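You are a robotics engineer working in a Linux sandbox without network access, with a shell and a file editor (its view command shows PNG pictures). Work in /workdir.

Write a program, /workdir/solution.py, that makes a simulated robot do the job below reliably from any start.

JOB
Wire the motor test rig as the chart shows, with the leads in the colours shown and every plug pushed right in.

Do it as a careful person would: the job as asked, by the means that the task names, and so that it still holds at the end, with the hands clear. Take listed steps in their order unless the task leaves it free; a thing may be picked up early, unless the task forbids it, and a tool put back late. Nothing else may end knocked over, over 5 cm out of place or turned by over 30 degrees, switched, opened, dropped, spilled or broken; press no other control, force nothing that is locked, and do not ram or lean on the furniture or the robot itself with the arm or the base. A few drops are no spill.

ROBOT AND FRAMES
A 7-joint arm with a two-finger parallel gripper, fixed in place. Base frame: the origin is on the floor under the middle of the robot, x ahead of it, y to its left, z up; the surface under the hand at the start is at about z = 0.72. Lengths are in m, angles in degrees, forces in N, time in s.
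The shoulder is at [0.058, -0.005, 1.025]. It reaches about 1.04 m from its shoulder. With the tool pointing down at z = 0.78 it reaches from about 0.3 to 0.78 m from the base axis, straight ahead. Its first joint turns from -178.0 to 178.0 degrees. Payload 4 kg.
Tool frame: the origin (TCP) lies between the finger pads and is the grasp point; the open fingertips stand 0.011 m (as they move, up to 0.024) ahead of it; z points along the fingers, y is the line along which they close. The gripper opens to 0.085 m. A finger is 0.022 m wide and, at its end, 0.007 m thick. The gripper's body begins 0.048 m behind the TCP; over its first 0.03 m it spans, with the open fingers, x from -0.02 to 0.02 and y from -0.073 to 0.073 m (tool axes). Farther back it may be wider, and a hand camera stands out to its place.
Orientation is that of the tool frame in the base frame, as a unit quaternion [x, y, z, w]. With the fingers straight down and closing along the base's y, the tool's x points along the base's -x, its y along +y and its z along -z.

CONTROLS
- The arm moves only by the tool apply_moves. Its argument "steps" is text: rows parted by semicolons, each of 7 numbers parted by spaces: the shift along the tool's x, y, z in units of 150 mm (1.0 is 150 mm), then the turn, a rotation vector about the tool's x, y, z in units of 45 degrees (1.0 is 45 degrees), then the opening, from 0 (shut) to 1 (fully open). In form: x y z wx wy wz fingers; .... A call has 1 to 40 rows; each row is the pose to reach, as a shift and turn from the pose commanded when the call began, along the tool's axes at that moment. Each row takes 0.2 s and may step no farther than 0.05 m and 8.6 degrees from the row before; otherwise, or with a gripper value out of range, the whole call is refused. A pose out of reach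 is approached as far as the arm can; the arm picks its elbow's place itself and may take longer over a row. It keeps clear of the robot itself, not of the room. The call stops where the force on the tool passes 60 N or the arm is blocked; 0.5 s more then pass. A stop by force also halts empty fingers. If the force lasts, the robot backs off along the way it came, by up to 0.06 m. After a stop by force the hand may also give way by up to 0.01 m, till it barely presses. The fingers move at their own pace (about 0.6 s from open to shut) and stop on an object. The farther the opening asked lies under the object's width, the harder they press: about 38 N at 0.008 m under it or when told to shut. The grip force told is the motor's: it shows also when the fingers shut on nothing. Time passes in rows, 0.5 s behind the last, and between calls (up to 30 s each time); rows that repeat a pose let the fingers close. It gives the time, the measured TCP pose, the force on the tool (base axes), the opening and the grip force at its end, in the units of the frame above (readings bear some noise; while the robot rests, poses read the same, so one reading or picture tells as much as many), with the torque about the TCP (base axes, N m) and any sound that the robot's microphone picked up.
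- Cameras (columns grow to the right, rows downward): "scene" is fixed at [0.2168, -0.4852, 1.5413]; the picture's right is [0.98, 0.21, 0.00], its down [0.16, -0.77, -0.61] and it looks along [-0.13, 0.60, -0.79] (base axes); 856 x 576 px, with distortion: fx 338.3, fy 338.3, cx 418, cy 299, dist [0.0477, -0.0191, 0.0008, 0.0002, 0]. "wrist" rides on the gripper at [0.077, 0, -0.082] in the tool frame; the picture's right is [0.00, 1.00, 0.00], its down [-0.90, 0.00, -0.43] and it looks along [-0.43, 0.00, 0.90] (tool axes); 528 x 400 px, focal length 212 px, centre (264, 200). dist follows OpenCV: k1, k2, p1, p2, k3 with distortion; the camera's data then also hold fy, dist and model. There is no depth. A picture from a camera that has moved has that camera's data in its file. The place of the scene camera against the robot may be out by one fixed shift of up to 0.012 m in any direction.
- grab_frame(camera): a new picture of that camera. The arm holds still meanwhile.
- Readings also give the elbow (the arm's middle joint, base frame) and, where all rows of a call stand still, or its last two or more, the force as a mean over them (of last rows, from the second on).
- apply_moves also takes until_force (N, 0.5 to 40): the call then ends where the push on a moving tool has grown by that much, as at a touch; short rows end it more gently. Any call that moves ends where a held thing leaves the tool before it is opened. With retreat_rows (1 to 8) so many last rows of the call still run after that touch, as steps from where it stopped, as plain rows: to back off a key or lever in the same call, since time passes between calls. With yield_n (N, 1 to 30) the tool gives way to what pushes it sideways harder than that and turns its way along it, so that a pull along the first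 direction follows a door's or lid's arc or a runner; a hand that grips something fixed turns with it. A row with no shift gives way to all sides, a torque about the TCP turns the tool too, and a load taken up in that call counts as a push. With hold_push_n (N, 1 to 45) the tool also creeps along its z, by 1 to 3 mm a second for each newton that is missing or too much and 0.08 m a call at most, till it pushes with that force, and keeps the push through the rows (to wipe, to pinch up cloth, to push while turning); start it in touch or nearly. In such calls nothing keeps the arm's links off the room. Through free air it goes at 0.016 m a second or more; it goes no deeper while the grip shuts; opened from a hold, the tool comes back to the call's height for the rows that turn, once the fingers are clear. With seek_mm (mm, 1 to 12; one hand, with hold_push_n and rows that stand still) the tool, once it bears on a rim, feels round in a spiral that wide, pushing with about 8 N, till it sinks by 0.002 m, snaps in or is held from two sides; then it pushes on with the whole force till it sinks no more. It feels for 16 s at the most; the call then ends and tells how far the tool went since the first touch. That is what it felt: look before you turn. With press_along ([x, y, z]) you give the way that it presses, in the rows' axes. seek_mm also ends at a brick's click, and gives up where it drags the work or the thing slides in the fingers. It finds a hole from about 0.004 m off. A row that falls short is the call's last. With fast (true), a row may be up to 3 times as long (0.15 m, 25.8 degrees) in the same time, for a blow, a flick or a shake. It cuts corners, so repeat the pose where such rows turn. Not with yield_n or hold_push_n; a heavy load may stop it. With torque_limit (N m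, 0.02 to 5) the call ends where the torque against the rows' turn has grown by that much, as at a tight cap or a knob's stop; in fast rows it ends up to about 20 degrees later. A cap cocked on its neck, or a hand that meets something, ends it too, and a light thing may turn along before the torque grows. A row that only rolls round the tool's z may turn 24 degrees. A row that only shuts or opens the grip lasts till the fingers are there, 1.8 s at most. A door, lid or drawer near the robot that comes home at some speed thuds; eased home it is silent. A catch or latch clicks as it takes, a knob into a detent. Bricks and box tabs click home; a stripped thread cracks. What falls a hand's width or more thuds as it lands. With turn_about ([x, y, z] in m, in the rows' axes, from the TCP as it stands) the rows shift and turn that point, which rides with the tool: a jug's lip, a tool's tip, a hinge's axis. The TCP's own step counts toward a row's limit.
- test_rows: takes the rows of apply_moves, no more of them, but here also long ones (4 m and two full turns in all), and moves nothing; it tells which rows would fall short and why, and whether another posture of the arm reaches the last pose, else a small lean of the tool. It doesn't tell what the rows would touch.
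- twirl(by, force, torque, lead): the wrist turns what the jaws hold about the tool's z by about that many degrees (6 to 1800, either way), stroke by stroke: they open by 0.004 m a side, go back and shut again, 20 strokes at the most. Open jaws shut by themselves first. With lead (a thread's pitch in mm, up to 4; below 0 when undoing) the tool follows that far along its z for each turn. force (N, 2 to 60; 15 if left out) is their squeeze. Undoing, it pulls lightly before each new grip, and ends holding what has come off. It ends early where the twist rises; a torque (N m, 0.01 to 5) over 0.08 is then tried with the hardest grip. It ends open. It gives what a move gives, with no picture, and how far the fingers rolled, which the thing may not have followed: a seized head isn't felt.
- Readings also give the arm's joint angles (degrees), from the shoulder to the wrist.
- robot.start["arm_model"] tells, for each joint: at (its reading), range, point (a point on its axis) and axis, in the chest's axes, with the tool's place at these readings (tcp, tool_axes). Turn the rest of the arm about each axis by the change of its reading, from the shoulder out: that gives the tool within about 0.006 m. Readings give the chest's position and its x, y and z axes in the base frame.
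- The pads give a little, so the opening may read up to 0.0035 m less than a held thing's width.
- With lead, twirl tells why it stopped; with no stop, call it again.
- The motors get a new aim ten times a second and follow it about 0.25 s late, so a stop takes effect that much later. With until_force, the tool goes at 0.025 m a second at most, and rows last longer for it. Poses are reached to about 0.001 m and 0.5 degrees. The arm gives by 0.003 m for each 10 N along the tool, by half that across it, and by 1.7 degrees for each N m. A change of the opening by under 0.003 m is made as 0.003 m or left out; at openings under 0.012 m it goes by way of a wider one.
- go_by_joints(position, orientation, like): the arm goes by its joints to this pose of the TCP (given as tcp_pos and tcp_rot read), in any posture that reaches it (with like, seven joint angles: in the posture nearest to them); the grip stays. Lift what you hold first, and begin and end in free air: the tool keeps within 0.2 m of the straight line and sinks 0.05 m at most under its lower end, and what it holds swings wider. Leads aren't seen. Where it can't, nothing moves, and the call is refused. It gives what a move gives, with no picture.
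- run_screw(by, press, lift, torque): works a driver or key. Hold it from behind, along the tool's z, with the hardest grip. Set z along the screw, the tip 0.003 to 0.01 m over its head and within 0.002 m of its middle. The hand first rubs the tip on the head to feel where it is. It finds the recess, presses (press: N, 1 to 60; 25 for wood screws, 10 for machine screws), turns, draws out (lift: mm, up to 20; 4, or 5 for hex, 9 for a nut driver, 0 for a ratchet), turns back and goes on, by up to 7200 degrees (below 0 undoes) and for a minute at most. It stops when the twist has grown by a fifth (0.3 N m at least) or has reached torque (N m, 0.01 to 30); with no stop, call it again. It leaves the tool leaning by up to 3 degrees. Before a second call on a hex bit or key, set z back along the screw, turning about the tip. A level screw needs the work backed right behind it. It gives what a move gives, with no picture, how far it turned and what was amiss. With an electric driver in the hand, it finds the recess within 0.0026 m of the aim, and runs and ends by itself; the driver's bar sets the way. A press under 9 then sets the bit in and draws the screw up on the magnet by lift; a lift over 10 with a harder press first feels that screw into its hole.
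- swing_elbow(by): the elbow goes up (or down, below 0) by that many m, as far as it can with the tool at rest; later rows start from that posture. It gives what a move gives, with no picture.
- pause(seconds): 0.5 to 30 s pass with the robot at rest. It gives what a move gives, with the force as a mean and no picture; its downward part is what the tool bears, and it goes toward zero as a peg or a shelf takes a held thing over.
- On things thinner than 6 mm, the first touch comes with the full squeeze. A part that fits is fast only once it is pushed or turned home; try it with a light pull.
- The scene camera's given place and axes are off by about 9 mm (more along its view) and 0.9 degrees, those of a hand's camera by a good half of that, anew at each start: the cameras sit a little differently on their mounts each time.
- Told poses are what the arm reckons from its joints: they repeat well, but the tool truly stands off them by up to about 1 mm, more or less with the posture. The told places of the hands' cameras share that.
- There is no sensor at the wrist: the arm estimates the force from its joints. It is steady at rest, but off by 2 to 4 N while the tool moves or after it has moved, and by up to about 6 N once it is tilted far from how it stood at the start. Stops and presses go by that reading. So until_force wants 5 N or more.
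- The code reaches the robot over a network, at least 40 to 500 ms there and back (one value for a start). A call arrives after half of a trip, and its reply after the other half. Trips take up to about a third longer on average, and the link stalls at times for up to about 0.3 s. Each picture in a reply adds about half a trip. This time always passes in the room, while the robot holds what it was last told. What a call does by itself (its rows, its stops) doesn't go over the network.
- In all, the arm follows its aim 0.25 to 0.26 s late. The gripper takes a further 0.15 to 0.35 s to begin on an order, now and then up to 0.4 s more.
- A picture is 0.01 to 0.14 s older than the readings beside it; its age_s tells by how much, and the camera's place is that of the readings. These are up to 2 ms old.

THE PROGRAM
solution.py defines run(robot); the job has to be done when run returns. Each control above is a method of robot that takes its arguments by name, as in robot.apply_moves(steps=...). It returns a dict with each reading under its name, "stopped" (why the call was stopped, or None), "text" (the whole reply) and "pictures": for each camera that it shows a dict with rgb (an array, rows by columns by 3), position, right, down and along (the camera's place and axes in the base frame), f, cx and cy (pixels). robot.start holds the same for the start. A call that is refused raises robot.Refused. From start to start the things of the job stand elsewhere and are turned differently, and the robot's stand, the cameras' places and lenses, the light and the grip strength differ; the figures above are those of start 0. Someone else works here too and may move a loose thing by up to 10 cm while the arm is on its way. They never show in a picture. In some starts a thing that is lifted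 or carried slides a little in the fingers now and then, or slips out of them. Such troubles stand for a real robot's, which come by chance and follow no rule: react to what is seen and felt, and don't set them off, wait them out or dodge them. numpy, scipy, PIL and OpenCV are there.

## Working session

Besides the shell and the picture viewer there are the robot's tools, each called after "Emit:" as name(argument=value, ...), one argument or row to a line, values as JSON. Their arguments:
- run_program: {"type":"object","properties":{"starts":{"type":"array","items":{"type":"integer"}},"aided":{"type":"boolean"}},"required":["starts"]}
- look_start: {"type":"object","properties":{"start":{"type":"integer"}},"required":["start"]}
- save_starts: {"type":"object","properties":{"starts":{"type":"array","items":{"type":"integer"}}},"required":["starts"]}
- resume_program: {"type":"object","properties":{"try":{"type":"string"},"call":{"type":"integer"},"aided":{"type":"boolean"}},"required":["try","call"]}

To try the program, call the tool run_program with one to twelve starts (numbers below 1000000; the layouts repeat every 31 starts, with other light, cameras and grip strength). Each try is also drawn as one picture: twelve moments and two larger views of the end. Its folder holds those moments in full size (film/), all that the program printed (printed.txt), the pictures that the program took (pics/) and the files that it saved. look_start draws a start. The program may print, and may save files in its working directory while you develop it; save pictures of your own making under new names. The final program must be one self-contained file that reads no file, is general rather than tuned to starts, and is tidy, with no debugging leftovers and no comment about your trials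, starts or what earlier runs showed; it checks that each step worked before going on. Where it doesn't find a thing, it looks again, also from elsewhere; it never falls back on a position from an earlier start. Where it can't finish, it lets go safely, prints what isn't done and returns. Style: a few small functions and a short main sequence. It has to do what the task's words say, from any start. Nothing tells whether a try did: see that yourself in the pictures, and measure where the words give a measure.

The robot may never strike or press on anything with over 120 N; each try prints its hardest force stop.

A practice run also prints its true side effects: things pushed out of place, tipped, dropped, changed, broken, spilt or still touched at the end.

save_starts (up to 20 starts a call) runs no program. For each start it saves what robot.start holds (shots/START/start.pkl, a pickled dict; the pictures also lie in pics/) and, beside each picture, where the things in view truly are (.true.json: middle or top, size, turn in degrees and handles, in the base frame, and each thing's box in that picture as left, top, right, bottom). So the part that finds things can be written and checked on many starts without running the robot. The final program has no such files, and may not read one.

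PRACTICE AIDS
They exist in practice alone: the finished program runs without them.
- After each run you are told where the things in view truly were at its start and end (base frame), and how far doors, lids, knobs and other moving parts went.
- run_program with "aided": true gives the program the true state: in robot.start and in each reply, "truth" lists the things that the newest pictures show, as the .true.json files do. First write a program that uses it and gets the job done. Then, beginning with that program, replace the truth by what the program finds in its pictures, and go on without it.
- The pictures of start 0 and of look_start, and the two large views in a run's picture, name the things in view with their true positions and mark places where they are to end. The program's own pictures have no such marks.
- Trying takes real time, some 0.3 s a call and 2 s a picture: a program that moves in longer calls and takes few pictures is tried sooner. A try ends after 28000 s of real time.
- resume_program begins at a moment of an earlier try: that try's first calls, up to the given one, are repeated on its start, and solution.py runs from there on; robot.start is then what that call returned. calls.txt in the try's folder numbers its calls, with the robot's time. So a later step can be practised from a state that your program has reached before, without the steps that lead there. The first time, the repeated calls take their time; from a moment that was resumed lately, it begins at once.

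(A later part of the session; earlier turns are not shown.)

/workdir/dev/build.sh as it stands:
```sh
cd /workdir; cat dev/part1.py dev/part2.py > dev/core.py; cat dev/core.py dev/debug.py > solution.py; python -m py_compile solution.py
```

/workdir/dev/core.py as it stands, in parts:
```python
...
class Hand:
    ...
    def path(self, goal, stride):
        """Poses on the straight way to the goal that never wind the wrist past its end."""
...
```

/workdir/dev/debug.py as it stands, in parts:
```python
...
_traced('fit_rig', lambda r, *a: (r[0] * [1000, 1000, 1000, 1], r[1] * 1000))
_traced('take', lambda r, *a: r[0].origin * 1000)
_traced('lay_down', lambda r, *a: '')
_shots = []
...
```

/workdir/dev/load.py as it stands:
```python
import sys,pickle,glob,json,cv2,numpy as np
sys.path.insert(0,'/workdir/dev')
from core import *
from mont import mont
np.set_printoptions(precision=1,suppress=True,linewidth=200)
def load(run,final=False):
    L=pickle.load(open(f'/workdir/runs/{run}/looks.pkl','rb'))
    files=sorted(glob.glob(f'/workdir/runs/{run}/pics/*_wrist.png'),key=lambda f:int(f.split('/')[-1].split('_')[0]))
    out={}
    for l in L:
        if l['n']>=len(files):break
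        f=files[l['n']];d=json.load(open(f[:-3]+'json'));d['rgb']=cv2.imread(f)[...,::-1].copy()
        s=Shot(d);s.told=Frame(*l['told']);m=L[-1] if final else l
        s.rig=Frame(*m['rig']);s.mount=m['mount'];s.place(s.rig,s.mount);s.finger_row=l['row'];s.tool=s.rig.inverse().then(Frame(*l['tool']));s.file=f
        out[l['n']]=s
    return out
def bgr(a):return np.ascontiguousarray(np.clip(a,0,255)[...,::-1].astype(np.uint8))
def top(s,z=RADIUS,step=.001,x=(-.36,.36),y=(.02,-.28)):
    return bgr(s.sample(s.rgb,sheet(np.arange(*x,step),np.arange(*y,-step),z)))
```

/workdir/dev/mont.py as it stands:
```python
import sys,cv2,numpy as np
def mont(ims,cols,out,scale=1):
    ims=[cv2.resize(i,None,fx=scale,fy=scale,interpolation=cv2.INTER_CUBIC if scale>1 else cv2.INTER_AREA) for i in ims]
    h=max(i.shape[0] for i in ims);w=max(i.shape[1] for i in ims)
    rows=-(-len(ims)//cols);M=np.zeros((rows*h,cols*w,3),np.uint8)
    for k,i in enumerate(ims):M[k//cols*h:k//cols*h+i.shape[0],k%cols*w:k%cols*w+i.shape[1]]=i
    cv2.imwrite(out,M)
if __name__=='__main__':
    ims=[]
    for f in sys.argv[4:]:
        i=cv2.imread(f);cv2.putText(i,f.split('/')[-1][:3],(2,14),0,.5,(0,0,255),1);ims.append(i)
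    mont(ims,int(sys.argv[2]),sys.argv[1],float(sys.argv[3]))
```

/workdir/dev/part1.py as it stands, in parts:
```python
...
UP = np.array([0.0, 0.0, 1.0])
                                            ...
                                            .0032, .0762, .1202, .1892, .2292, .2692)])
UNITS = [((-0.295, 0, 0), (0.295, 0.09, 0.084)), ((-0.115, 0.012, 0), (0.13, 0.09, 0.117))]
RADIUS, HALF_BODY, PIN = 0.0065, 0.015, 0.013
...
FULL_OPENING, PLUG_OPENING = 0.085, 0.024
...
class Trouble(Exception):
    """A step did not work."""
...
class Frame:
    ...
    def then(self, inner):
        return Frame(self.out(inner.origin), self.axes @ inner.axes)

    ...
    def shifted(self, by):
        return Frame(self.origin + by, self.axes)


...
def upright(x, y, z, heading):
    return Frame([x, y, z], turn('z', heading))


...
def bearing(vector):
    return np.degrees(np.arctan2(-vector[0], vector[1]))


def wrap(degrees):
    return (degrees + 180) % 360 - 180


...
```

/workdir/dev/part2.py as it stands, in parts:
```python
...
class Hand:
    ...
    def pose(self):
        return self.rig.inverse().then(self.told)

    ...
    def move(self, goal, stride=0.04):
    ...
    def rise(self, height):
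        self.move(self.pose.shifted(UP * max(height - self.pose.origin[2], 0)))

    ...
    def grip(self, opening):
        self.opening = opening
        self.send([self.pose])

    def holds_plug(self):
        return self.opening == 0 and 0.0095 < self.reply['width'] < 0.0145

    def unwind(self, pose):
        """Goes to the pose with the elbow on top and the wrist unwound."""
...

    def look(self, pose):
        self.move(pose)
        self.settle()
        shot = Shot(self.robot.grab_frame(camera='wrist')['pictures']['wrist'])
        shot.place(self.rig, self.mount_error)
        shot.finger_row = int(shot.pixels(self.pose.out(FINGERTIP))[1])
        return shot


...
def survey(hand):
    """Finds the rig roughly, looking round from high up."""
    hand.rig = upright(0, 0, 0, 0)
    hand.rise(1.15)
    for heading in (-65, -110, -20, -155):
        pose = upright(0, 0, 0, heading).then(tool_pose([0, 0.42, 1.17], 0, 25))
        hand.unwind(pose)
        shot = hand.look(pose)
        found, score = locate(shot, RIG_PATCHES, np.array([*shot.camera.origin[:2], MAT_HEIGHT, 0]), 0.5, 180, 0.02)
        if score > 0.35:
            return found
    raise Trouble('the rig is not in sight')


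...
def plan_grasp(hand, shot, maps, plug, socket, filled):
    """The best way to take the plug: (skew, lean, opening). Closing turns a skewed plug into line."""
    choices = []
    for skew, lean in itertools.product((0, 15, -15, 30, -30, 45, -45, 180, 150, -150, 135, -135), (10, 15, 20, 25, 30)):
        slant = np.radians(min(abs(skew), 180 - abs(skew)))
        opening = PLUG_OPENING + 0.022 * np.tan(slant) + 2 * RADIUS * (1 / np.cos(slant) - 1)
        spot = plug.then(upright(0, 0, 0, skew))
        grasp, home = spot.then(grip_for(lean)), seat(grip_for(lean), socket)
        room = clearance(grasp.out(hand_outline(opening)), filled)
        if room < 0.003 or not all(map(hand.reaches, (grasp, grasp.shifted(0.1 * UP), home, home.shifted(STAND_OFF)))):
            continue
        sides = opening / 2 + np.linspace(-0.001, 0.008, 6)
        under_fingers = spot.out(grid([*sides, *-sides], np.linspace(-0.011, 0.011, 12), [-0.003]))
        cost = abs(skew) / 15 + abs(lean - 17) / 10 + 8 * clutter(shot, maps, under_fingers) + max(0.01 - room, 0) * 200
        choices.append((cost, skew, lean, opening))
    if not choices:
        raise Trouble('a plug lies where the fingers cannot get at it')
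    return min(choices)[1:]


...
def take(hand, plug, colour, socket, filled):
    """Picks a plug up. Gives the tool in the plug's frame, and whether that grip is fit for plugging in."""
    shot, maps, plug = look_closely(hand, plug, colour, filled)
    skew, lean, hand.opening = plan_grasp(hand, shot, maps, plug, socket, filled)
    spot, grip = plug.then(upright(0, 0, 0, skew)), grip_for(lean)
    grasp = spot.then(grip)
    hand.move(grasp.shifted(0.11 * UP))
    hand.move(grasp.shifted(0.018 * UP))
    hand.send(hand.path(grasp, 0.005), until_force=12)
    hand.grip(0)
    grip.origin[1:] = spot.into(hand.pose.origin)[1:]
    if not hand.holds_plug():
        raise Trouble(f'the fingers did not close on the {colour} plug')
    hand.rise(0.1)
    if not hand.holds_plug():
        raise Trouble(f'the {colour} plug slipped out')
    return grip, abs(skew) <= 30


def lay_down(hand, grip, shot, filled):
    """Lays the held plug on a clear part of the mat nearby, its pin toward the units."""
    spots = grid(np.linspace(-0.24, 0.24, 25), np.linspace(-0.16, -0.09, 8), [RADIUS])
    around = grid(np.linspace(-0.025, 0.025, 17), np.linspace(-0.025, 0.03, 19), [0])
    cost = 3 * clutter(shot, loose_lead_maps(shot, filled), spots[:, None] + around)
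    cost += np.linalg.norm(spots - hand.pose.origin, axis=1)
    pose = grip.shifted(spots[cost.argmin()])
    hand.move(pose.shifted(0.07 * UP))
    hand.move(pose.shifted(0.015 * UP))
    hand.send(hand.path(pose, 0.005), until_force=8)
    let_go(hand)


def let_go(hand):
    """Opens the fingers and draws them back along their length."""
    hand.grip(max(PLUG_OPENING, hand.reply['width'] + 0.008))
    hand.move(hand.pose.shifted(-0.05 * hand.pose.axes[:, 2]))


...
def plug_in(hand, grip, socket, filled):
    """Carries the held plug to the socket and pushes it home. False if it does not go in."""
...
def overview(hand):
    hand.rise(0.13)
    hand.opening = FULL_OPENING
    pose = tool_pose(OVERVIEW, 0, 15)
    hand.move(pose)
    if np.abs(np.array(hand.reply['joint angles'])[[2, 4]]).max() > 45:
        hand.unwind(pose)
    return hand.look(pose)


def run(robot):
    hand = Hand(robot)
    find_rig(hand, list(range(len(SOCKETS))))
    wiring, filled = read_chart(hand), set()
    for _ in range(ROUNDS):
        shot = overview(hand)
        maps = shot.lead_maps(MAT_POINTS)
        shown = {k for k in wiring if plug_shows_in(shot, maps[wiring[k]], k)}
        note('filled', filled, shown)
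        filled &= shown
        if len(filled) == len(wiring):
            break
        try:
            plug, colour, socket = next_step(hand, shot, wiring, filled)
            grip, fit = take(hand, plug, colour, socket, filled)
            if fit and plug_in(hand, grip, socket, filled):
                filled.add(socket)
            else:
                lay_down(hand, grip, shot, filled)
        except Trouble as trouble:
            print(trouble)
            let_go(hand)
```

View /workdir/v/a.png

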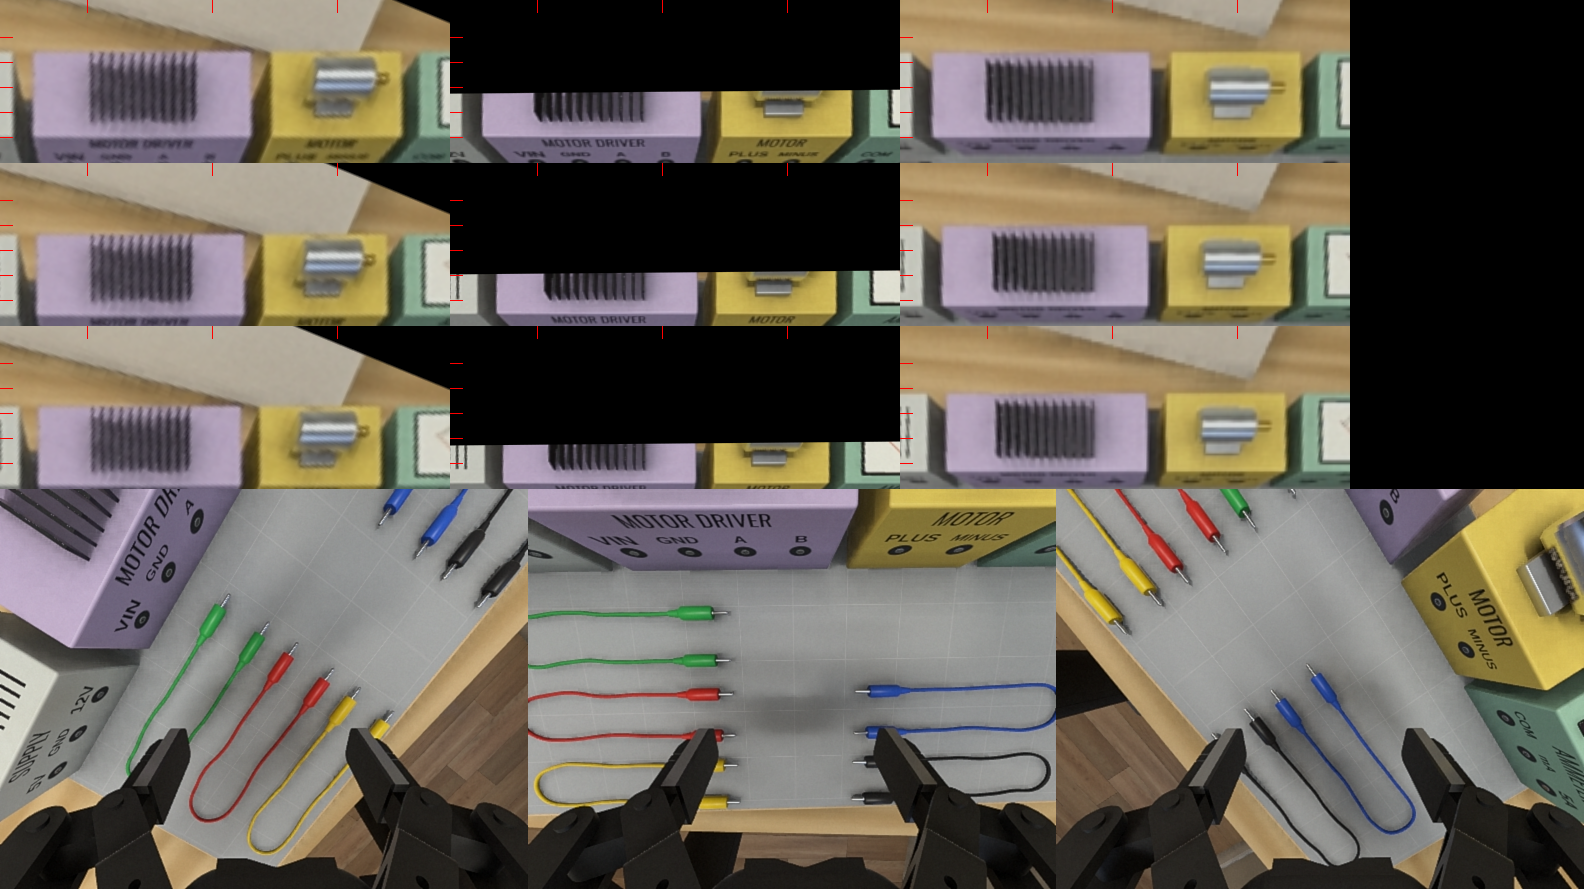

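```bash
cd /workdir; python - <<'E'
s=open('dev/part1.py').read()
s=s.replace("UNITS = [((-0.295, 0, 0), (0.295, 0.09, 0.084)), ((-0.115, 0.012, 0), (0.13, 0.09, 0.117))]",
"UNITS = [((-0.295, 0, 0), (0.295, 0.07, 0.084)), ((-0.1, 0.012, 0), (-0.01, 0.07, 0.11)),\n         ((0.07, 0.015, 0), (0.135, 0.07, 0.117))]")
open('dev/part1.py','w').write(s)
s=open('dev/part2.py').read()
s=s.replace("""    for skew, lean in itertools.product((0, 15, -15, 30, -30, 45, -45, 180, 150, -150, 135, -135), (10, 15, 20, 25, 30)):
        slant = np.radians(min(abs(skew), 180 - abs(skew)))
        opening = PLUG_OPENING + 0.022 * np.tan(slant) + 2 * RADIUS * (1 / np.cos(slant) - 1)
""","""    skews = [wrap(way + slant) for way in (0, 180) for slant in range(-60, 61, 10)]
    for skew, lean in itertools.product(skews, range(10, 36, 5)):
        c, s = np.abs([np.cos(np.radians(skew)), np.sin(np.radians(skew))])
        opening = max(0.032 * s / c + 0.008, PLUG_OPENING + 2 * (HALF_BODY * s + RADIUS * (c - 1)))
""")
s=s.replace("""    if not hand.holds_plug():
        raise Trouble(f'the fingers did not close on the {colour} plug')
    hand.rise(0.1)
    if not hand.holds_plug():
        raise Trouble(f'the {colour} plug slipped out')
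    return grip, abs(skew) <= 30
""","""    if hand.reply['width'] < 0.002:
        raise Trouble(f'the fingers did not close on the {colour} plug')
    if abs(skew) > 20 or lean > 30 or not hand.holds_plug():
        lay_down(hand, grip, np.clip(bearing(plug.axes[:, 1]), -90, 90) + skew, shot, filled)
        return None
    hand.rise(0.1)
    if not hand.holds_plug():
        raise Trouble(f'the {colour} plug slipped out')
    return grip
""")
s=s.replace("def lay_down(hand, grip, shot, filled):","def lay_down(hand, grip, heading, shot, filled):")
s=s.replace("np.linspace(-0.16, -0.09, 8)","np.linspace(-0.18, -0.08, 11)")
s=s.replace("""    pose = grip.shifted(spots[cost.argmin()])
    hand.move(pose.shifted(0.07 * UP))
""","""    pose = upright(*spots[cost.argmin()], heading).then(grip)
    hand.rise(0.08)
    hand.move(pose.shifted(0.06 * UP))
""")
s=s.replace("hand.grip(max(PLUG_OPENING, hand.reply['width'] + 0.008))","hand.grip(np.clip(hand.reply['width'] + 0.01, PLUG_OPENING, FULL_OPENING))")
s=s.replace("""            grip, fit = take(hand, plug, colour, socket, filled)
            if fit and plug_in(hand, grip, socket, filled):
                filled.add(socket)
            else:
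                lay_down(hand, grip, shot, filled)
""","""            grip = take(hand, plug, colour, socket, filled)
            if grip and plug_in(hand, grip, socket, filled):
                filled.add(socket)
            elif grip:
                lay_down(hand, grip, 0, shot, filled)
""")
s=s.replace("""    hand.rise(0.13)
    hand.opening = FULL""","""    hand.rise(0.11)
    hand.opening = FULL""")
s=s.replace("""        self.move(self.pose.shifted(UP * max(height - self.pose.origin[2], 0)))""","""        if self.pose.origin[2] < height:
            self.move(self.pose.shifted(UP * (height - self.pose.origin[2])))""")
s=s.replace("""    def look(self, pose):
        self.move(pose)
""","""    def look(self, pose=None):
        if pose:
            self.move(pose)
""")
s=s.replace("""        hand.unwind(pose)
        shot = hand.look(pose)""","""        hand.unwind(pose)
        shot = hand.look()""")
s=s.replace("""        hand.unwind(pose)
    return hand.look(pose)""","""        hand.unwind(pose)
    return hand.look()""")
open('dev/part2.py','w').write(s)
s=open('dev/debug.py').read()
s=s.replace("r[0].origin * 1000)\n_traced('lay","r and r.origin * 1000)\n_traced('lay")
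open('dev/debug.py','w').write(s)
E
sh dev/build.sh
```

```text
(no output)
```

Emit:
run_program(
  starts=[0],
)

```text
start 0: the program ran to its end; ended at 578 s after 396 calls; force stops 0; side effects: none; picture: runs/009_start0/film.png
truly, at the start (base frame, m): red test lead middle [0.407, 0.361, 0.742]; red plug middle [0.479, 0.269, 0.746], turned 48.0 degrees; red plug middle [0.507, 0.3, 0.746], turned 48.0 degrees; black test lead middle [0.648, 0.047, 0.742]; black plug middle [0.549, 0.108, 0.746], turned 48.0 degrees; black plug middle [0.577, 0.139, 0.746], turned 48.0 degrees; yellow test lead middle [0.358, 0.305, 0.742]; yellow plug middle [0.43, 0.213, 0.746], turned 48.0 degrees; yellow plug middle [0.458, 0.245, 0.746], turned 48.0 degrees; green test lead middle [0.457, 0.416, 0.742]; green plug middle [0.528, 0.324, 0.746], turned 48.0 degrees; green plug middle [0.556, 0.355, 0.746], turned 48.0 degrees; blue test lead middle [0.697, 0.102, 0.742]; blue plug middle [0.598, 0.163, 0.746], turned 48.0 degrees; blue plug middle [0.626, 0.194, 0.746], turned 48.0 degrees; test rig board middle [0.587, 0.27, 0.787], turned -42.0 degrees
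truly, at the end (base frame, m): red test lead middle [0.438, 0.336, 0.758]; red plug middle [0.443, 0.406, 0.748], turned 100.0 degrees; red plug middle [0.549, 0.401, 0.776], turned 139.0 degrees; black test lead middle [0.648, 0.047, 0.742]; black plug middle [0.549, 0.108, 0.746], turned 48.0 degrees; black plug middle [0.58, 0.142, 0.746], turned 44.0 degrees; yellow test lead middle [0.357, 0.304, 0.742]; yellow plug middle [0.43, 0.214, 0.746], turned 50.0 degrees; yellow plug middle [0.458, 0.245, 0.746], turned 54.0 degrees; green test lead middle [0.719, 0.123, 0.761]; green plug middle [0.838, 0.144, 0.776], turned -42.0 degrees; green plug middle [0.727, 0.243, 0.776], turned -41.0 degrees; blue test lead middle [0.639, 0.183, 0.759]; blue plug middle [0.639, 0.32, 0.776], turned -41.0 degrees; blue plug middle [0.778, 0.197, 0.776], turned -41.0 degrees; test rig board middle [0.587, 0.271, 0.787], turned -42.0 degrees
a move was stopped: stopped in row 2: the held thing left the tool; the commanded pose is now the measured one
a move was stopped: stopped in row 2: the held thing left the tool; the commanded pose is now the measured one
```

```bash
cd /workdir; sed -n '28,400p' runs/009_start0/log.txt | grep -v ' pic \| pause ' | sed 's/ q \[[^]]*\]//' | cut -c1-230 | head -150
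```

```text
filled set() set()
next_step (array([-88.6, -36.5,   6.5, -90.2]), ('green', 8))
  #29 apply t45.8 [-89.  -87.1 159.4] h0.1 l9.9 F [ 0.1 -1.1  0.5] w85.3   
look_closely [-87.8 -37.1   6.5 -90.7]
plan_grasp (50, 30, np.float64(0.046136114963014715))
  #32 apply t49.4 [-94.7 -45.2 138. ] h-41.0 l30.0 F [-0.6 -0.1  0.5] w46.5   
  #33 apply t50.7 [-94.8 -45.   44.9] h-40.4 l30.0 F [-0.5 -0.8  0.6] w46.5   
  #34 apply t52.1 [-94.2 -45.2  27. ] h-40.9 l30.0 F [-0.9 -0.2  0.6] w46.5 {'until_force': 12}  
  #35 apply t53.5 [-94.4 -44.6  30. ] h-40.8 l30.1 F [-0.6 -1.   4.3] w12.1   
  #36 apply t55.2 [-93.4 -45.6  76.2] h-40.8 l29.9 F [-1.1 -0.4  0.1] w12.1   
  #37 apply t56.1 [-94.7 -44.6  79.9] h-41.0 l30.4 F [-1.1 -0.2 -0.8] w12.1   
  #38 apply t57.1 [-46.2 -86.8  91.2] h-39.7 l29.8 F [-2.   1.4 -0.8] w12.1   
  #39 apply t58.1 [-46.4 -88.   44.3] h-39.8 l30.2 F [-1.7 -1.   0.9] w12.1   
  #40 apply t59.2 [-46.4 -87.8  30.1] h-40.1 l30.1 F [-1.  -0.4  0.6] w12.1 {'until_force': 8}  
  #41 apply t60.4 [-46.4 -87.7  30.1] h-40.1 l29.6 F [-0.5 -1.   0.4] w23.6   
  #42 apply t61.4 [ -62.3 -107.4   73.6] h-40.1 l29.7 F [ 0.2  0.5 -1.2] w23.6   
lay_down 
take None
  #43 apply t62.2 [ -62.4 -106.6  110.5] h-40.1 l29.7 F [-0.5 -0.2 -1.5] w23.6   
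  #44 apply t64.2 [  -0.9 -191.2  259.6] h-0.2 l15.3 F [-0.8  0.4 -1. ] w85.3   
filled set() set()
next_step (array([-29. , -86.9,   6.5, -41.7]), ('green', 8))
  #47 apply t69.3 [ -28. -137.  161.] h0.2 l9.9 F [ 0.  -0.5 -0.5] w85.3   
look_closely [-29.  -87.6   6.5 -42.2]
plan_grasp (0, 15, np.float64(0.024))
  #50 apply t72.8 [-33.1 -92.8 136.9] h-41.9 l15.2 F [-0.4 -0.8 -1.2] w24.5   
  #51 apply t74.1 [-33.4 -91.   44.3] h-42.3 l14.7 F [-1.5  1.1 -1.6] w24.5   
  #52 apply t75.5 [-33.3 -92.9  27. ] h-42.1 l15.2 F [-1.   0.3  1.1] w24.5 {'until_force': 12}  
  #53 apply t77.6 [-32.6 -93.1  28.2] h-42.1 l15.1 F [ 0.6 -2.4  2.2] w12.1   
  #54 apply t78.6 [-33.1 -92.9  99. ] h-42.0 l14.9 F [-0.3 -1.  -1.2] w12.1   
take [ 0.  -6.5 21.7]
  #55 apply t80.5 [ 120.4 -117.1  112.5] h-0.4 l15.3 F [-0.9 -0.8 -1. ] w12.1   
sockets 8 {5: [-0.2, -0.2], 6: [0.0, -0.2], 7: [0.1, -0.3], 8: [0.2, -0.3], 9: [0.3, -0.3], 10: [0.3, -0.3], 11: [0.3, -0.3]}
  #58 apply t82.8 [119.7 -44.   89.1] h-0.1 l15.1 F [ 0.1 -1.1 -0.1] w12.1   
  #59 apply t84.0 [120.4 -39.1  58.1] h0.3 l15.0 F [-1.1 -1.6  0.7] w12.1   
  #61 apply t85.9 [120.6 -39.3  59.4] h-0.2 l15.0 F [-0.8 -2.4  0.5] w12.1   
  #62 apply t89.7 [120.9 -18.9  58.5] h-0.2 l11.2 F [ 0.3 -2.8 -1.9] w12.1 {'hold_push_n': 25, 'seek_mm': 5} snap stopped in row 5: it sank and bears again, or is held from two sides; the commanded pose is now the measured one
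pushed 8 True [ 0.7  2.5 -0.2] [ 1.4 -3.8  0.2]
  #63 apply t90.9 [120.9 -18.8  58.7] h-0.2 l11.2 F [ 0.2 -1.9 -0.8] w23.6   
  #64 apply t92.0 [121.9 -27.7 108. ] h-0.2 l11.2 F [-0.8 -0.   0.5] w23.6   
  #65 apply t92.8 [121.8 -28.2 109.5] h-0.2 l11.2 F [-1.6  0.  -1.3] w23.6   
  #66 apply t94.9 [  -0.2 -190.   260.5] h0.3 l14.9 F [-0.5 -0.2 -0.6] w85.3   
filled {8} {8}
next_step (array([-119.2,  -73.9,    6.5,   18.7]), ('green', 11))
  #69 apply t98.8 [-118.8 -123.4  161.1] h-0.2 l10.2 F [-0.7 -0.6 -1.4] w85.3   
look_closely [-117.8  -75.5    6.5   17.9]
plan_grasp (0, 15, np.float64(0.024))
  #72 apply t102.1 [-116.9  -81.3  137.2] h17.7 l14.9 F [0.7 0.3 0.7] w23.9   
  #73 apply t103.3 [-116.6  -80.6   43.9] h18.2 l14.9 F [-0.7 -0.2 -0.2] w23.9   
  #74 apply t104.7 [-115.5  -81.    27.4] h18.1 l15.2 F [-0.6 -0.1  1.1] w23.9 {'until_force': 12}  
  #75 apply t105.9 [-115.6  -81.1   27.4] h18.1 l15.2 F [-0.9 -0.1  1.2] w12.1   
  #76 apply t107.6 [-115.7  -80.9   99.8] h18.1 l15.2 F [-0.9 -0.4 -0.3] w12.1   
take [ 0.  -6.  20.9]
  #77 apply t111.0 [ 268.6 -117.2  113.2] h-0.3 l15.1 F [-0.5 -0.8  0.4] w12.1   
sockets 11 {9: [0.2, -0.3], 10: [0.3, -0.3], 11: [0.3, -0.2]}
  #80 apply t113.3 [269.2 -44.3  88.2] h0.0 l14.9 F [-0.8 -0.9 -1.3] w12.1   
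  #81 apply t114.6 [269.2 -38.8  58.1] h0.0 l14.9 F [ 0.3  0.1 -0.5] w11.5   
  #83 apply t116.4 [269.  -38.9  57.9] h0.0 l14.9 F [ 0.3 -0.  -0.5] w11.5   
  #84 apply t128.2 [269.3 -19.2  57.9] h-0.2 l12.8 F [ 0.5 -5.3 -2.1] w12.1 {'hold_push_n': 25, 'seek_mm': 5} snap 
pushed 11 True [0.1 1.8 0. ] [ 0.8 -2.2  0.2]
  #85 apply t129.6 [269.4 -19.3  58. ] h-0.2 l12.9 F [-1.8 -1.2 -0.7] w23.6   
  #86 apply t130.7 [267.6 -26.1 108.6] h0.2 l13.2 F [-0.4  0.  -1.2] w23.6   
  #87 apply t131.6 [270.1 -30.3 107.3] h-0.2 l12.7 F [-0.3  0.2 -0.5] w23.6   
  #88 apply t133.2 [270.8 -30.4 108.3] h-0.0 l12.8 F [-1.9 -0.5  0.6] w23.6   
  #89 apply t136.4 [  -0.6 -190.9  261.6] h0.0 l15.3 F [ 0.3  0.4 -1.3] w85.3   
filled {8, 11} {8, 11}
next_step (array([  84.1, -153.4,    6.5,   90.1]), ('blue', 6))
  #92 apply t141.1 [  83.1 -203.2  160.2] h-0.4 l9.8 F [ 1.  -0.6 -0.7] w85.3   
look_closely [  85.  -152.9    6.5   90.1]
plan_grasp (0, 15, np.float64(0.024))
  #95 apply t146.3 [  92.2 -153.4  137.8] h90.4 l15.1 F [-0.4  0.2  0. ] w23.6   
  #96 apply t147.5 [  90.7 -153.    43.7] h90.4 l15.2 F [-0.1  0.   0.7] w23.6   
  #97 apply t149.0 [  90.3 -153.5   27.4] h89.8 l14.8 F [-1.5  0.   0.9] w23.6 {'until_force': 12}  
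  #98 apply t150.1 [  90.5 -152.7   27.5] h89.8 l14.7 F [-1.4 -0.5  1. ] w12.1   
  #99 apply t151.9 [  91.1 -153.5   99.7] h89.8 l14.7 F [ 0.2  0.6 -0.4] w11.5   
take [ 0.  -5.5 21. ]
  #100 apply t154.8 [   3.4 -115.4  112.4] h0.1 l15.1 F [-0.9 -1.1  0.2] w12.1   
sockets 6 {3: [0.5, 0.1], 4: [0.4, -0.0], 5: [0.3, -0.0], 6: [0.4, -0.0], 7: [0.4, -0.0]}
  #103 apply t157.8 [  2.6 -43.5  87.8] h0.0 l15.1 F [ 0.3 -1.8 -0.6] w11.5   
  #104 apply t159.7 [  3.2 -37.8  60. ] h0.0 l15.1 F [ 0.4 -1.2 -1.2] w11.5   
  #106 apply t161.5 [  3.6 -39.7  57.4] h0.0 l15.0 F [ 0.2 -0.1  0.7] w11.5   
  #107 apply t165.2 [  3.5 -20.   58.3] h0.1 l11.6 F [-2.  -2.3 -1.1] w12.1 {'hold_push_n': 25, 'seek_mm': 5} snap stopped in row 5: it sank and bears again, or is held from two sides; the commanded pose is now the measured one
pushed 6 True [0.3 0.5 0.3] [ 0.7 -3.4 -0.1]
  #108 apply t166.4 [  3.5 -20.   58.3] h0.0 l11.6 F [-1.9 -2.1 -0.5] w23.6   
  #109 apply t167.4 [  4.1 -30.  106.7] h0.0 l11.6 F [-0.6 -0.5 -0.4] w23.6   
  #110 apply t168.3 [  4.2 -30.  110.7] h0.0 l11.6 F [-0.7 -1.4 -1.3] w23.6   
  #111 apply t170.9 [   0.5 -190.2  258.8] h0.2 l14.7 F [-0.7 -0.5 -0.2] w85.3   
filled {8, 11, 6} {8, 11, 6}
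next_step (array([  80.6, -105.9,    6.5,   30. ]), ('blue', 9))
  #114 apply t174.6 [  79.8 -155.2  160.8] h-0.2 l10.3 F [-2.4 -1.6 -0.5] w85.3   
look_closely [  80.6 -106.1    6.5   30.2]
plan_grasp (0, 15, np.float64(0.024))
  #117 apply t177.7 [  84.3 -111.6  136.7] h30.1 l15.2 F [-1.3 -0.4 -0.2] w24.5   
  #118 apply t178.9 [  82.2 -110.8   45.2] h30.2 l14.8 F [ 0.5 -0.5  0.2] w24.5   
  #119 apply t180.2 [  84.  -111.5   27.8] h30.2 l14.8 F [-0.2 -0.6 -0.7] w24.5 {'until_force': 12}  
  #120 apply t182.2 [  84.1 -111.5   28. ] h30.2 l14.8 F [-0.4 -1.2  1.4] w12.7   
  #121 apply t183.1 [  83.7 -111.9   98.6] h30.2 l14.7 F [0.8 0.  0. ] w12.7   
take [ 0.  -6.4 21.5]
  #122 apply t184.5 [ 190.8 -116.   113.4] h0.0 l15.6 F [-0.3 -0.8 -0.4] w12.7   
sockets 9 {7: [0.4, -0.2], 9: [0.3, -0.2], 10: [0.4, -0.3]}
  #125 apply t186.8 [189.3 -43.7  88.4] h-0.2 l14.7 F [-1.2 -1.1 -0.3] w12.7   
  #126 apply t187.9 [189.3 -40.1  58.5] h0.2 l15.2 F [-1.2 -0.5  0.2] w12.7   
  #128 apply t189.8 [189.  -39.   57.3] h-0.4 l14.6 F [-0.4 -0.4 -0.5] w12.7   
  #129 apply t195.1 [189.8 -16.7  58.4] h-0.8 l7.5 F [-1.8 -2.3  0. ] w12.1 {'hold_push_n': 25, 'seek_mm': 5} snap stopped in row 5: it sank and bears again, or is held from two sides; the commanded pose is now the measured one
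pushed 9 True [ 0.6  4.7 -0.1] [ 2.7 -7.5  1. ]
  #130 apply t196.3 [190.  -16.7  58.4] h-0.9 l7.6 F [-1.5 -0.8  0.5] w23.6   
  #131 apply t197.2 [193.4 -23.5 107.4] h-1.0 l7.6 F [-0.8 -0.3 -0.8] w23.6   
  #132 apply t198.0 [193.2 -23.2 110. ] h-0.9 l7.6 F [-0.7  0.2 -0.8] w23.6   
  #133 apply t200.5 [  -0.3 -189.9  260.8] h0.0 l14.9 F [-1.4 -0.5 -0.1] w85.3   
filled {8, 9, 11, 6} {8, 9, 11, 6}
next_step (array([ -87.7, -153.4,    6.5,  -90.7]), ('red', 3))
  #136 apply t204.9 [ -87.7 -201.5  160.2] h0.1 l10.4 F [-0.6 -1.1 -0.3] w85.3   
look_closely [ -87.7 -153.1    6.5  -90.1]
plan_grasp (0, 15, np.float64(0.024))
  #139 apply t210.2 [ -93.6 -153.5  137.4] h-90.4 l15.1 F [-0.4 -1.8 -0.4] w23.9   
  #140 apply t211.6 [ -93.5 -153.9   43.9] h-89.8 l14.8 F [-0.3 -1.  -0.3] w23.9   
  #141 apply t212.9 [ -93.3 -152.5   27.9] h-90.4 l15.1 F [-0.6 -1.4  1.3] w23.9 {'until_force': 12}  
  #142 apply t214.1 [ -93.5 -152.5   27.9] h-90.5 l15.1 F [-0.9 -0.9  1.5] w11.5   
  #143 apply t215.1 [ -93.4 -153.6   99.9] h-90.4 l15.0 F [-0.9 -0.7 -1.1] w11.5   
take [ 0.  -5.8 21.4]
  #144 apply t218.2 [-116.4 -115.   113. ] h-0.2 l15.3 F [-0.7 -0.3 -1.2] w12.1   
sockets 3 {0: [-0.2, 0.1], 1: [-0.1, 0.1], 2: [-0.1, 0.1], 3: [-0.2, 0.1], 4: [-0.2, -0.0], 5: [-0.2, 0.0]}
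  #147 apply t220.5 [-116.9  -44.4   88.1] h0.3 l14.6 F [-1.2 -1.7 -0.6] w12.1   
  #148 apply t221.7 [-117.2  -39.1   57.7] h-0.2 l15.1 F [-0.3 -0.3 -0.1] w12.1   
  #150 apply t223.6 [-116.5  -38.    58.3] h0.4 l14.9 F [-0.4 -0.5 -1.5] w12.1   
  #151 apply t229.1 [-116.9  -21.3   59.1] h0.1 l9.4 F [-0.7 -3.  -0.7] w12.1 {'hold_push_n': 25, 'seek_mm': 5}  stopped in row 5: it sank and bears again, or is held from two sides; the commanded pose is now the measured one
pushed 3 False [-0.1 -0.5  0.7] [ 0.2 -5.6 -0.1]
  #152 apply t230.4 [-116.6  -48.4   58.4] h0.1 l15.2 F [-0.3 -0.1  0.2] w12.1   
  #153 apply t232.3 [-117.8 -114.8  113.9] h-0.4 l14.8 F [ 0.1 -0.4 -0.8] w12.1   
  #154 apply t234.1 [-139.4  -87.    88.4] h0.2 l15.3 F [-0.2 -0.2 -0.9] w12.1   
  #155 apply t235.1 [-140.1  -85.7   42.2] h0.1 l14.9 F [-1.6 -1.6  0.5] w12.1   
  #156 apply t236.2 [-140.6  -85.4   28.3] h0.1 l14.9 F [ 0.6 -0.4  2.5] w12.1 {'until_force': 8}  
  #157 apply t237.4 [-140.2  -86.    28.2] h0.1 l14.9 F [ 0.7 -0.8  1.3] w23.6   
  #158 apply t238.6 [-139.5  -98.9   76.1] h0.1 l15.0 F [-0.9  0.5 -0.4] w23.6   
lay_down 
  #159 apply t240.1 [-139.9  -98.8  109.8] h0.1 l15.0 F [-1.2 -0.4 -1. ] w23.6   
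  #160 apply t242.0 [  -0.3 -190.6  259.7] h-0.4 l15.2 F [-2.1 -0.7 -0.7] w85.3   
filled {8, 9, 11, 6} {8, 9, 11, 6}
next_step (array([-140.4,  -80.7,    6.5,    0.1]), ('red', 3))
  #163 apply t246.7 [-139.4 -131.6  160.7] h-0.1 l9.7 F [-1.3 -0.1 -0.9] w85.3   
look_closely [-139.7  -81.5    6.5   -0.8]
plan_grasp (0, 15, np.float64(0.024))
  #166 apply t249.5 [-139.7  -87.   136.4] h-0.3 l15.0 F [-0.3 -2.1  0.9] w23.6   
  #167 apply t251.4 [-140.6  -86.7   45.7] h-1.0 l15.0 F [ 0.  -1.2 -0.8] w23.6   
  #168 apply t252.8 [-140.2  -87.4   26.8] h-1.0 l14.8 F [ 0.3 -0.3  1.7] w23.6 {'until_force': 12}  
  #169 apply t253.9 [-139.2  -88.3   27.3] h-1.0 l14.8 F [-0.6 -1.2  0.6] w12.1   
  #170 apply t255.1 [-139.9  -88.7   99.6] h-1.0 l14.8 F [-0.8 -0.5 -1.1] w12.1   
take [ 0.  -6.8 20.8]
  #171 apply t256.0 [-115.7 -116.8  112.3] h0.2 l15.2 F [-1.2 -0.4  0.3] w12.1   
sockets 3 {0: [0.0, -0.0], 1: [0.1, -0.1], 2: [0.1, -0.0], 3: [-0.1, -0.1], 4: [-0.1, -0.3], 5: [-0.1, -0.3]}
```

```bash
cd /workdir; grep -v '^  #' runs/009_start0/log.txt | cut -c1-200 | tail -75
```

```text
pushed 3 False [-0.1 -0.5  0.7] [ 0.2 -5.6 -0.1]
lay_down 
filled {8, 9, 11, 6} {8, 9, 11, 6}
next_step (array([-140.4,  -80.7,    6.5,    0.1]), ('red', 3))
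look_closely [-139.7  -81.5    6.5   -0.8]
plan_grasp (0, 15, np.float64(0.024))
take [ 0.  -6.8 20.8]
sockets 3 {0: [0.0, -0.0], 1: [0.1, -0.1], 2: [0.1, -0.0], 3: [-0.1, -0.1], 4: [-0.1, -0.3], 5: [-0.1, -0.3]}
pushed 3 False [-0.  -2.6  1. ] [ 0.1 -3.9 -0.3]
lay_down 
filled {8, 9, 11, 6} {8, 9, 11, 6}
next_step (array([-100.7,  -79.4,    6.5,   -2.6]), ('red', 3))
look_closely [-100.3  -80.8    6.5   -1.7]
plan_grasp (0, 15, np.float64(0.024))
take [ 0.  -6.3 21. ]
sockets 3 {0: [-0.1, -0.3], 1: [-0.0, -0.4], 2: [0.1, -0.3], 3: [0.2, -0.4], 4: [0.4, -0.5], 5: [0.4, -0.5]}
pushed 3 False [-0.6 -4.4  0.4] [-0.4 -3.2  0.5]
lay_down 
filled {8, 9, 11, 6} {8, 9, 11, 6}
next_step (array([-138.2, -107.1,    6.5,   10.3]), ('red', 3))
look_closely [-137.1 -108.     6.5   11.1]
plan_grasp (0, 15, np.float64(0.024))
TROUBLE in take a move was stopped: stopped in row 2: the held thing left the tool; the commanded pose is now the measured one
filled {8, 9, 11, 6} {8, 9, 11, 6}
next_step (array([-129.4,  -95.6,    6.5,    8.8]), ('red', 3))
look_closely [-128.5  -97.     6.5    9.6]
plan_grasp (0, 15, np.float64(0.024))
take [ 0.  -5.9 20.6]
sockets 3 {0: [-0.1, -0.4], 1: [0.1, -0.5], 2: [0.1, -0.4], 3: [0.1, -0.4], 4: [0.2, -0.4], 5: [0.2, -0.4]}
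pushed 3 False [-0.2 -5.2  1. ] [ 0.2 -2.2 -0.3]
lay_down 
filled {8, 9, 11, 6} {8, 9, 11, 6}
next_step (array([-157.6, -134.1,    6.5,   30.2]), ('red', 2))
look_closely [-156.3 -134.9    6.5   32.3]
plan_grasp (0, 15, np.float64(0.024))
TROUBLE in take a move was stopped: stopped in row 2: the held thing left the tool; the commanded pose is now the measured one
filled {8, 9, 11, 6} {8, 9, 11, 6}
next_step (array([ -72.5, -110.7,    6.5,  -38.8]), ('red', 3))
look_closely [ -72.  -110.5    6.5  -39.2]
plan_grasp (0, 15, np.float64(0.024))
take [ 0.  -5.4 20.9]
sockets 3 {0: [-0.2, -0.5], 1: [0.1, -0.4], 2: [0.0, -0.4], 3: [-0.0, -0.4], 4: [0.0, -0.4], 5: [0.1, -0.4]}
pushed 3 True [-0.1  1.8  0.2] [ 0.  -4.3 -0.3]
filled {3, 6, 8, 9, 11} {3, 6, 8, 9, 11}
next_step (array([-153.9,  -89.4,    6.5,   86.3]), ('red', 2))
look_closely [-151.   -90.6    6.5   84.4]
plan_grasp (-10, 15, np.float64(0.029011946119166614))
take [ 0.  -6.  20.6]
sockets 2 {0: [0.1, -0.4], 1: [0.2, -0.5], 2: [0.4, -0.3], 4: [0.5, -0.4], 5: [0.6, -0.4]}
pushed 2 False [ 0.  -4.5  8.5] [ 0.5 -8.2 -0.4]
lay_down 
filled {3, 6, 8, 9, 11} {3, 6, 8, 9, 11}
next_step (array([-209.6, -117.5,    6.5,  -18.9]), ('red', 2))
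look_closely [-206.3 -117.8    6.5   -6.6]
plan_grasp (0, 15, np.float64(0.024))
take [ 0.  -5.7 21.5]
sockets 2 {0: [-0.1, -0.2], 1: [-0.0, -0.2], 2: [-0.0, -0.1], 4: [-0.1, -0.1], 5: [-0.0, -0.1]}
pushed 2 False [ 0.  -3.7  7.8] [ 0.6 -7.4  0.1]
lay_down 
filled {3, 6, 8, 9, 11} {3, 6, 8, 9, 11}
next_step (array([-224.8,  -68.4,    6.5,   52.4]), ('red', 2))
look_closely [-221.4  -69.7    6.5   55.8]
plan_grasp (0, 15, np.float64(0.024))
take [ 0.  -6.6 21.1]
sockets 2 {0: [0.1, -0.6], 1: [0.1, -0.6], 2: [0.1, -0.5], 4: [-0.1, -0.6], 5: [-0.0, -0.6]}
pushed 2 False [ 0.6 -3.6  8.5] [ 0.8 -8.7 -0.8]
lay_down 
filled {3, 6, 8, 9, 11} {3, 6, 8, 9, 11}
next_step (array([-226.2, -128.1,    6.5,  -15.5]), ('red', 2))
look_closely [-222.9 -128.6    6.5   -1.8]
plan_grasp (0, 15, np.float64(0.024))
take [ 0.  -6.4 20.6]
sockets 2 {0: [0.4, -1.0], 1: [0.5, -1.0], 2: [0.4, -0.9], 4: [0.3, -0.8], 5: [0.3, -0.9]}
pushed 2 False [ 0.7 -3.8  7.9] [ 1.5 -7.7 -0.3]
lay_down 
```

```bash
cd /workdir; cat > dev/show.py <<'E'
import sys;sys.path.insert(0,'/workdir/dev')
from load import *
import re
run=sys.argv[1];S=load(run);L=open(f'/workdir/runs/{run}/log.txt').read().split('\n')
def pics(tag):
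    out=[];last=None
    for l in L:
        m=re.search(r'pic (\d+)',l)
        if m:last=int(m[1])
        if l.startswith(tag):out.append(last)
    return out
ims=[]
if sys.argv[2]=='top':
    for n in pics('filled'):
        i=top(S[n],step=.0014,y=(.03,-.28));cv2.putText(i,str(n),(2,14),0,.5,(0,0,255),1);ims.append(i)
    mont(ims,3,'/workdir/v/a.png')
elif sys.argv[2]=='held':
    for n in pics('sockets'):
        i=cv2.resize(bgr(S[n].rgb)[170:290,224:304],None,fx=3,fy=3,interpolation=cv2.INTER_CUBIC);cv2.putText(i,str(n),(2,14),0,.5,(0,0,255),1);ims.append(i)
    mont(ims,6,'/workdir/v/b.png')
else:
    for n in map(int,sys.argv[2:]):
        i=bgr(S[n].rgb);cv2.putText(i,str(n),(2,14),0,.5,(0,0,255),1);ims.append(i)
    mont(ims,3,'/workdir/v/c.png')
E
python dev/show.py 009_start0 top; python dev/show.py 009_start0 held; grep -n 'seek_mm\|left the' runs/009_start0/log.txt | cut -c1-260; grep -B6 'left the tool' runs/009_start0/log.txt | cut -c1-150 | head -8
```

```text
75:  #62 apply t89.7 [120.9 -18.9  58.5] h-0.2 l11.2 F [ 0.3 -2.8 -1.9] w12.1 q [8, 62, -21, 54, 14, 57, 24] {'hold_push_n': 25, 'seek_mm': 5} snap stopped in row 5: it sank and bears again, or is held from two sides; the commanded pose is now the measured one
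104:  #84 apply t128.2 [269.3 -19.2  57.9] h-0.2 l12.8 F [ 0.5 -5.3 -2.1] w12.1 q [6, 84, -24, 1, 15, 86, 42] {'hold_push_n': 25, 'seek_mm': 5} snap 
134:  #107 apply t165.2 [  3.5 -20.   58.3] h0.1 l11.6 F [-2.  -2.3 -1.1] w12.1 q [17, 54, -18, 72, 14, 46, 13] {'hold_push_n': 25, 'seek_mm': 5} snap stopped in row 5: it sank and bears again, or is held from two sides; the commanded pose is now the measured 
163:  #129 apply t195.1 [189.8 -16.7  58.4] h-0.8 l7.5 F [-1.8 -2.3  0. ] w12.1 q [9, 74, -17, 26, 10, 77, 33] {'hold_push_n': 25, 'seek_mm': 5} snap stopped in row 5: it sank and bears again, or is held from two sides; the commanded pose is now the measured o
192:  #151 apply t229.1 [-116.9  -21.3   59.1] h0.1 l9.4 F [-0.7 -3.  -0.7] w12.1 q [27, 52, -21, 78, 21, 45, -5] {'hold_push_n': 25, 'seek_mm': 5}  stopped in row 5: it sank and bears again, or is held from two sides; the commanded pose is now the measured on
227:  #178 apply t266.6 [-116.8  -24.4   58.8] h0.4 l11.1 F [ 0.5 -1.9 -0.9] w12.1 q [26, 51, -23, 80, 24, 42, -7] {'hold_push_n': 25, 'seek_mm': 5}  stopped in row 5: it sank and bears again, or is held from two sides; the commanded pose is now the measured o
262:  #205 apply t307.2 [-117.4  -25.7   58.4] h-0.5 l11.8 F [-0.6 -1.2 -0.6] w12.1 q [25, 51, -24, 82, 26, 40, -10] {'hold_push_n': 25, 'seek_mm': 5}  stopped in row 5: it sank and bears again, or is held from two sides; the commanded pose is now the measured
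287:  #224 apply t330.0 [-135.5 -113.3  100. ] h11.4 l15.2 F [-0.2 -0.1 -0.8] w0.0 q [14, 39, -32, 102, 28, 31, -1]  thud stopped in row 2: the held thing left the tool; the commanded pose is now the measured one
288:TROUBLE in take a move was stopped: stopped in row 2: the held thing left the tool; the commanded pose is now the measured one
315:  #245 apply t357.3 [-117.   -26.1   58.6] h0.3 l12.8 F [-0.6 -2.7 -1.8] w12.1 q [23, 51, -26, 83, 29, 39, -11] {'hold_push_n': 25, 'seek_mm': 5}  stopped in row 5: it sank and bears again, or is held from two sides; the commanded pose is now the measured 
340:  #264 apply t382.1 [-152.9 -140.3  100.1] h32.3 l15.1 F [-0.4 -0.8 -0.3] w0.0 q [6, 42, -44, 105, 32, 34, 16]  thud stopped in row 2: the held thing left the tool; the commanded pose is now the measured one
341:TROUBLE in take a move was stopped: stopped in row 2: the held thing left the tool; the commanded pose is now the measured one
369:  #286 apply t413.9 [-116.9  -18.6   58.1] h0.3 l10.7 F [-1.4 -1.8 -1.6] w12.1 q [30, 51, -14, 79, 14, 42, 0] {'hold_push_n': 25, 'seek_mm': 5} snap stopped in row 5: it sank and bears again, or is held from two sides; the commanded pose is now the measure
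398:  #308 apply t450.1 [-186.7  -25.5   66.1] h0.4 l6.8 F [-1.7 -3.1  0.6] w12.7 q [40, 50, -10, 77, 10, 47, -3] {'hold_push_n': 25, 'seek_mm': 5}  stopped in row 5: it sank and bears again, or is held from two sides; the commanded pose is now the measured on
433:  #335 apply t488.2 [-186.7  -24.4   66.3] h-0.1 l7.6 F [-0.9 -3.9 -0.3] w12.1 q [38, 50, -14, 78, 13, 46, -6] {'hold_push_n': 25, 'seek_mm': 5}  stopped in row 5: it sank and bears again, or is held from two sides; the commanded pose is now the measured o
468:  #362 apply t529.8 [-186.1  -25.2   66.6] h0.9 l6.3 F [-1.5 -2.7  0.1] w11.5 q [38, 50, -13, 76, 12, 48, -4] {'hold_push_n': 25, 'seek_mm': 5}  stopped in row 5: it sank and bears again, or is held from two sides; the commanded pose is now the measured on
503:  #389 apply t568.7 [-186.   -25.2   65.5] h0.4 l7.3 F [-1.9 -2.9  0.4] w12.1 q [36, 50, -16, 78, 14, 47, -6] {'hold_push_n': 25, 'seek_mm': 5}  stopped in row 5: it sank and bears again, or is held from two sides; the commanded pose is now the measured on
look_closely [-137.1 -108.     6.5   11.1]
plan_grasp (0, 15, np.float64(0.024))
  #220 apply t325.0 [-136.2 -113.6  137.6] h11.1 l14.9 F [ 0.2 -0.9  0.4] w23.6 q [14, 36, -34, 100, 25, 37, 1]   
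  #221 apply t326.2 [-136.3 -113.6   45. ] h11.0 l14.9 F [-0.8 -1.1 -0.3] w23.6 q [19, 44, -25, 104, 31, 23, -4]   
  #222 apply t327.6 [-135.6 -113.9   26.8] h11.5 l15.1 F [-1.6 -0.8  0.9] w23.6 q [20, 46, -24, 105, 32, 20, -4] {'until_force': 12}  
  #223 apply t328.7 [-135.4 -114.    27.1] h11.4 l15.2 F [-1.1 -0.9  1.3] w12.1 q [20, 46, -24, 105, 32, 20, -4]   
  #224 apply t330.0 [-135.5 -113.3  100. ] h11.4 l15.2 F [-0.2 -0.1 -0.8] w0.0 q [14, 39, -32, 102, 28, 31, -1]  thud stopped in row 2: the held thing
TROUBLE in take a move was stopped: stopped in row 2: the held thing left the tool; the commanded pose is now the measured one
```

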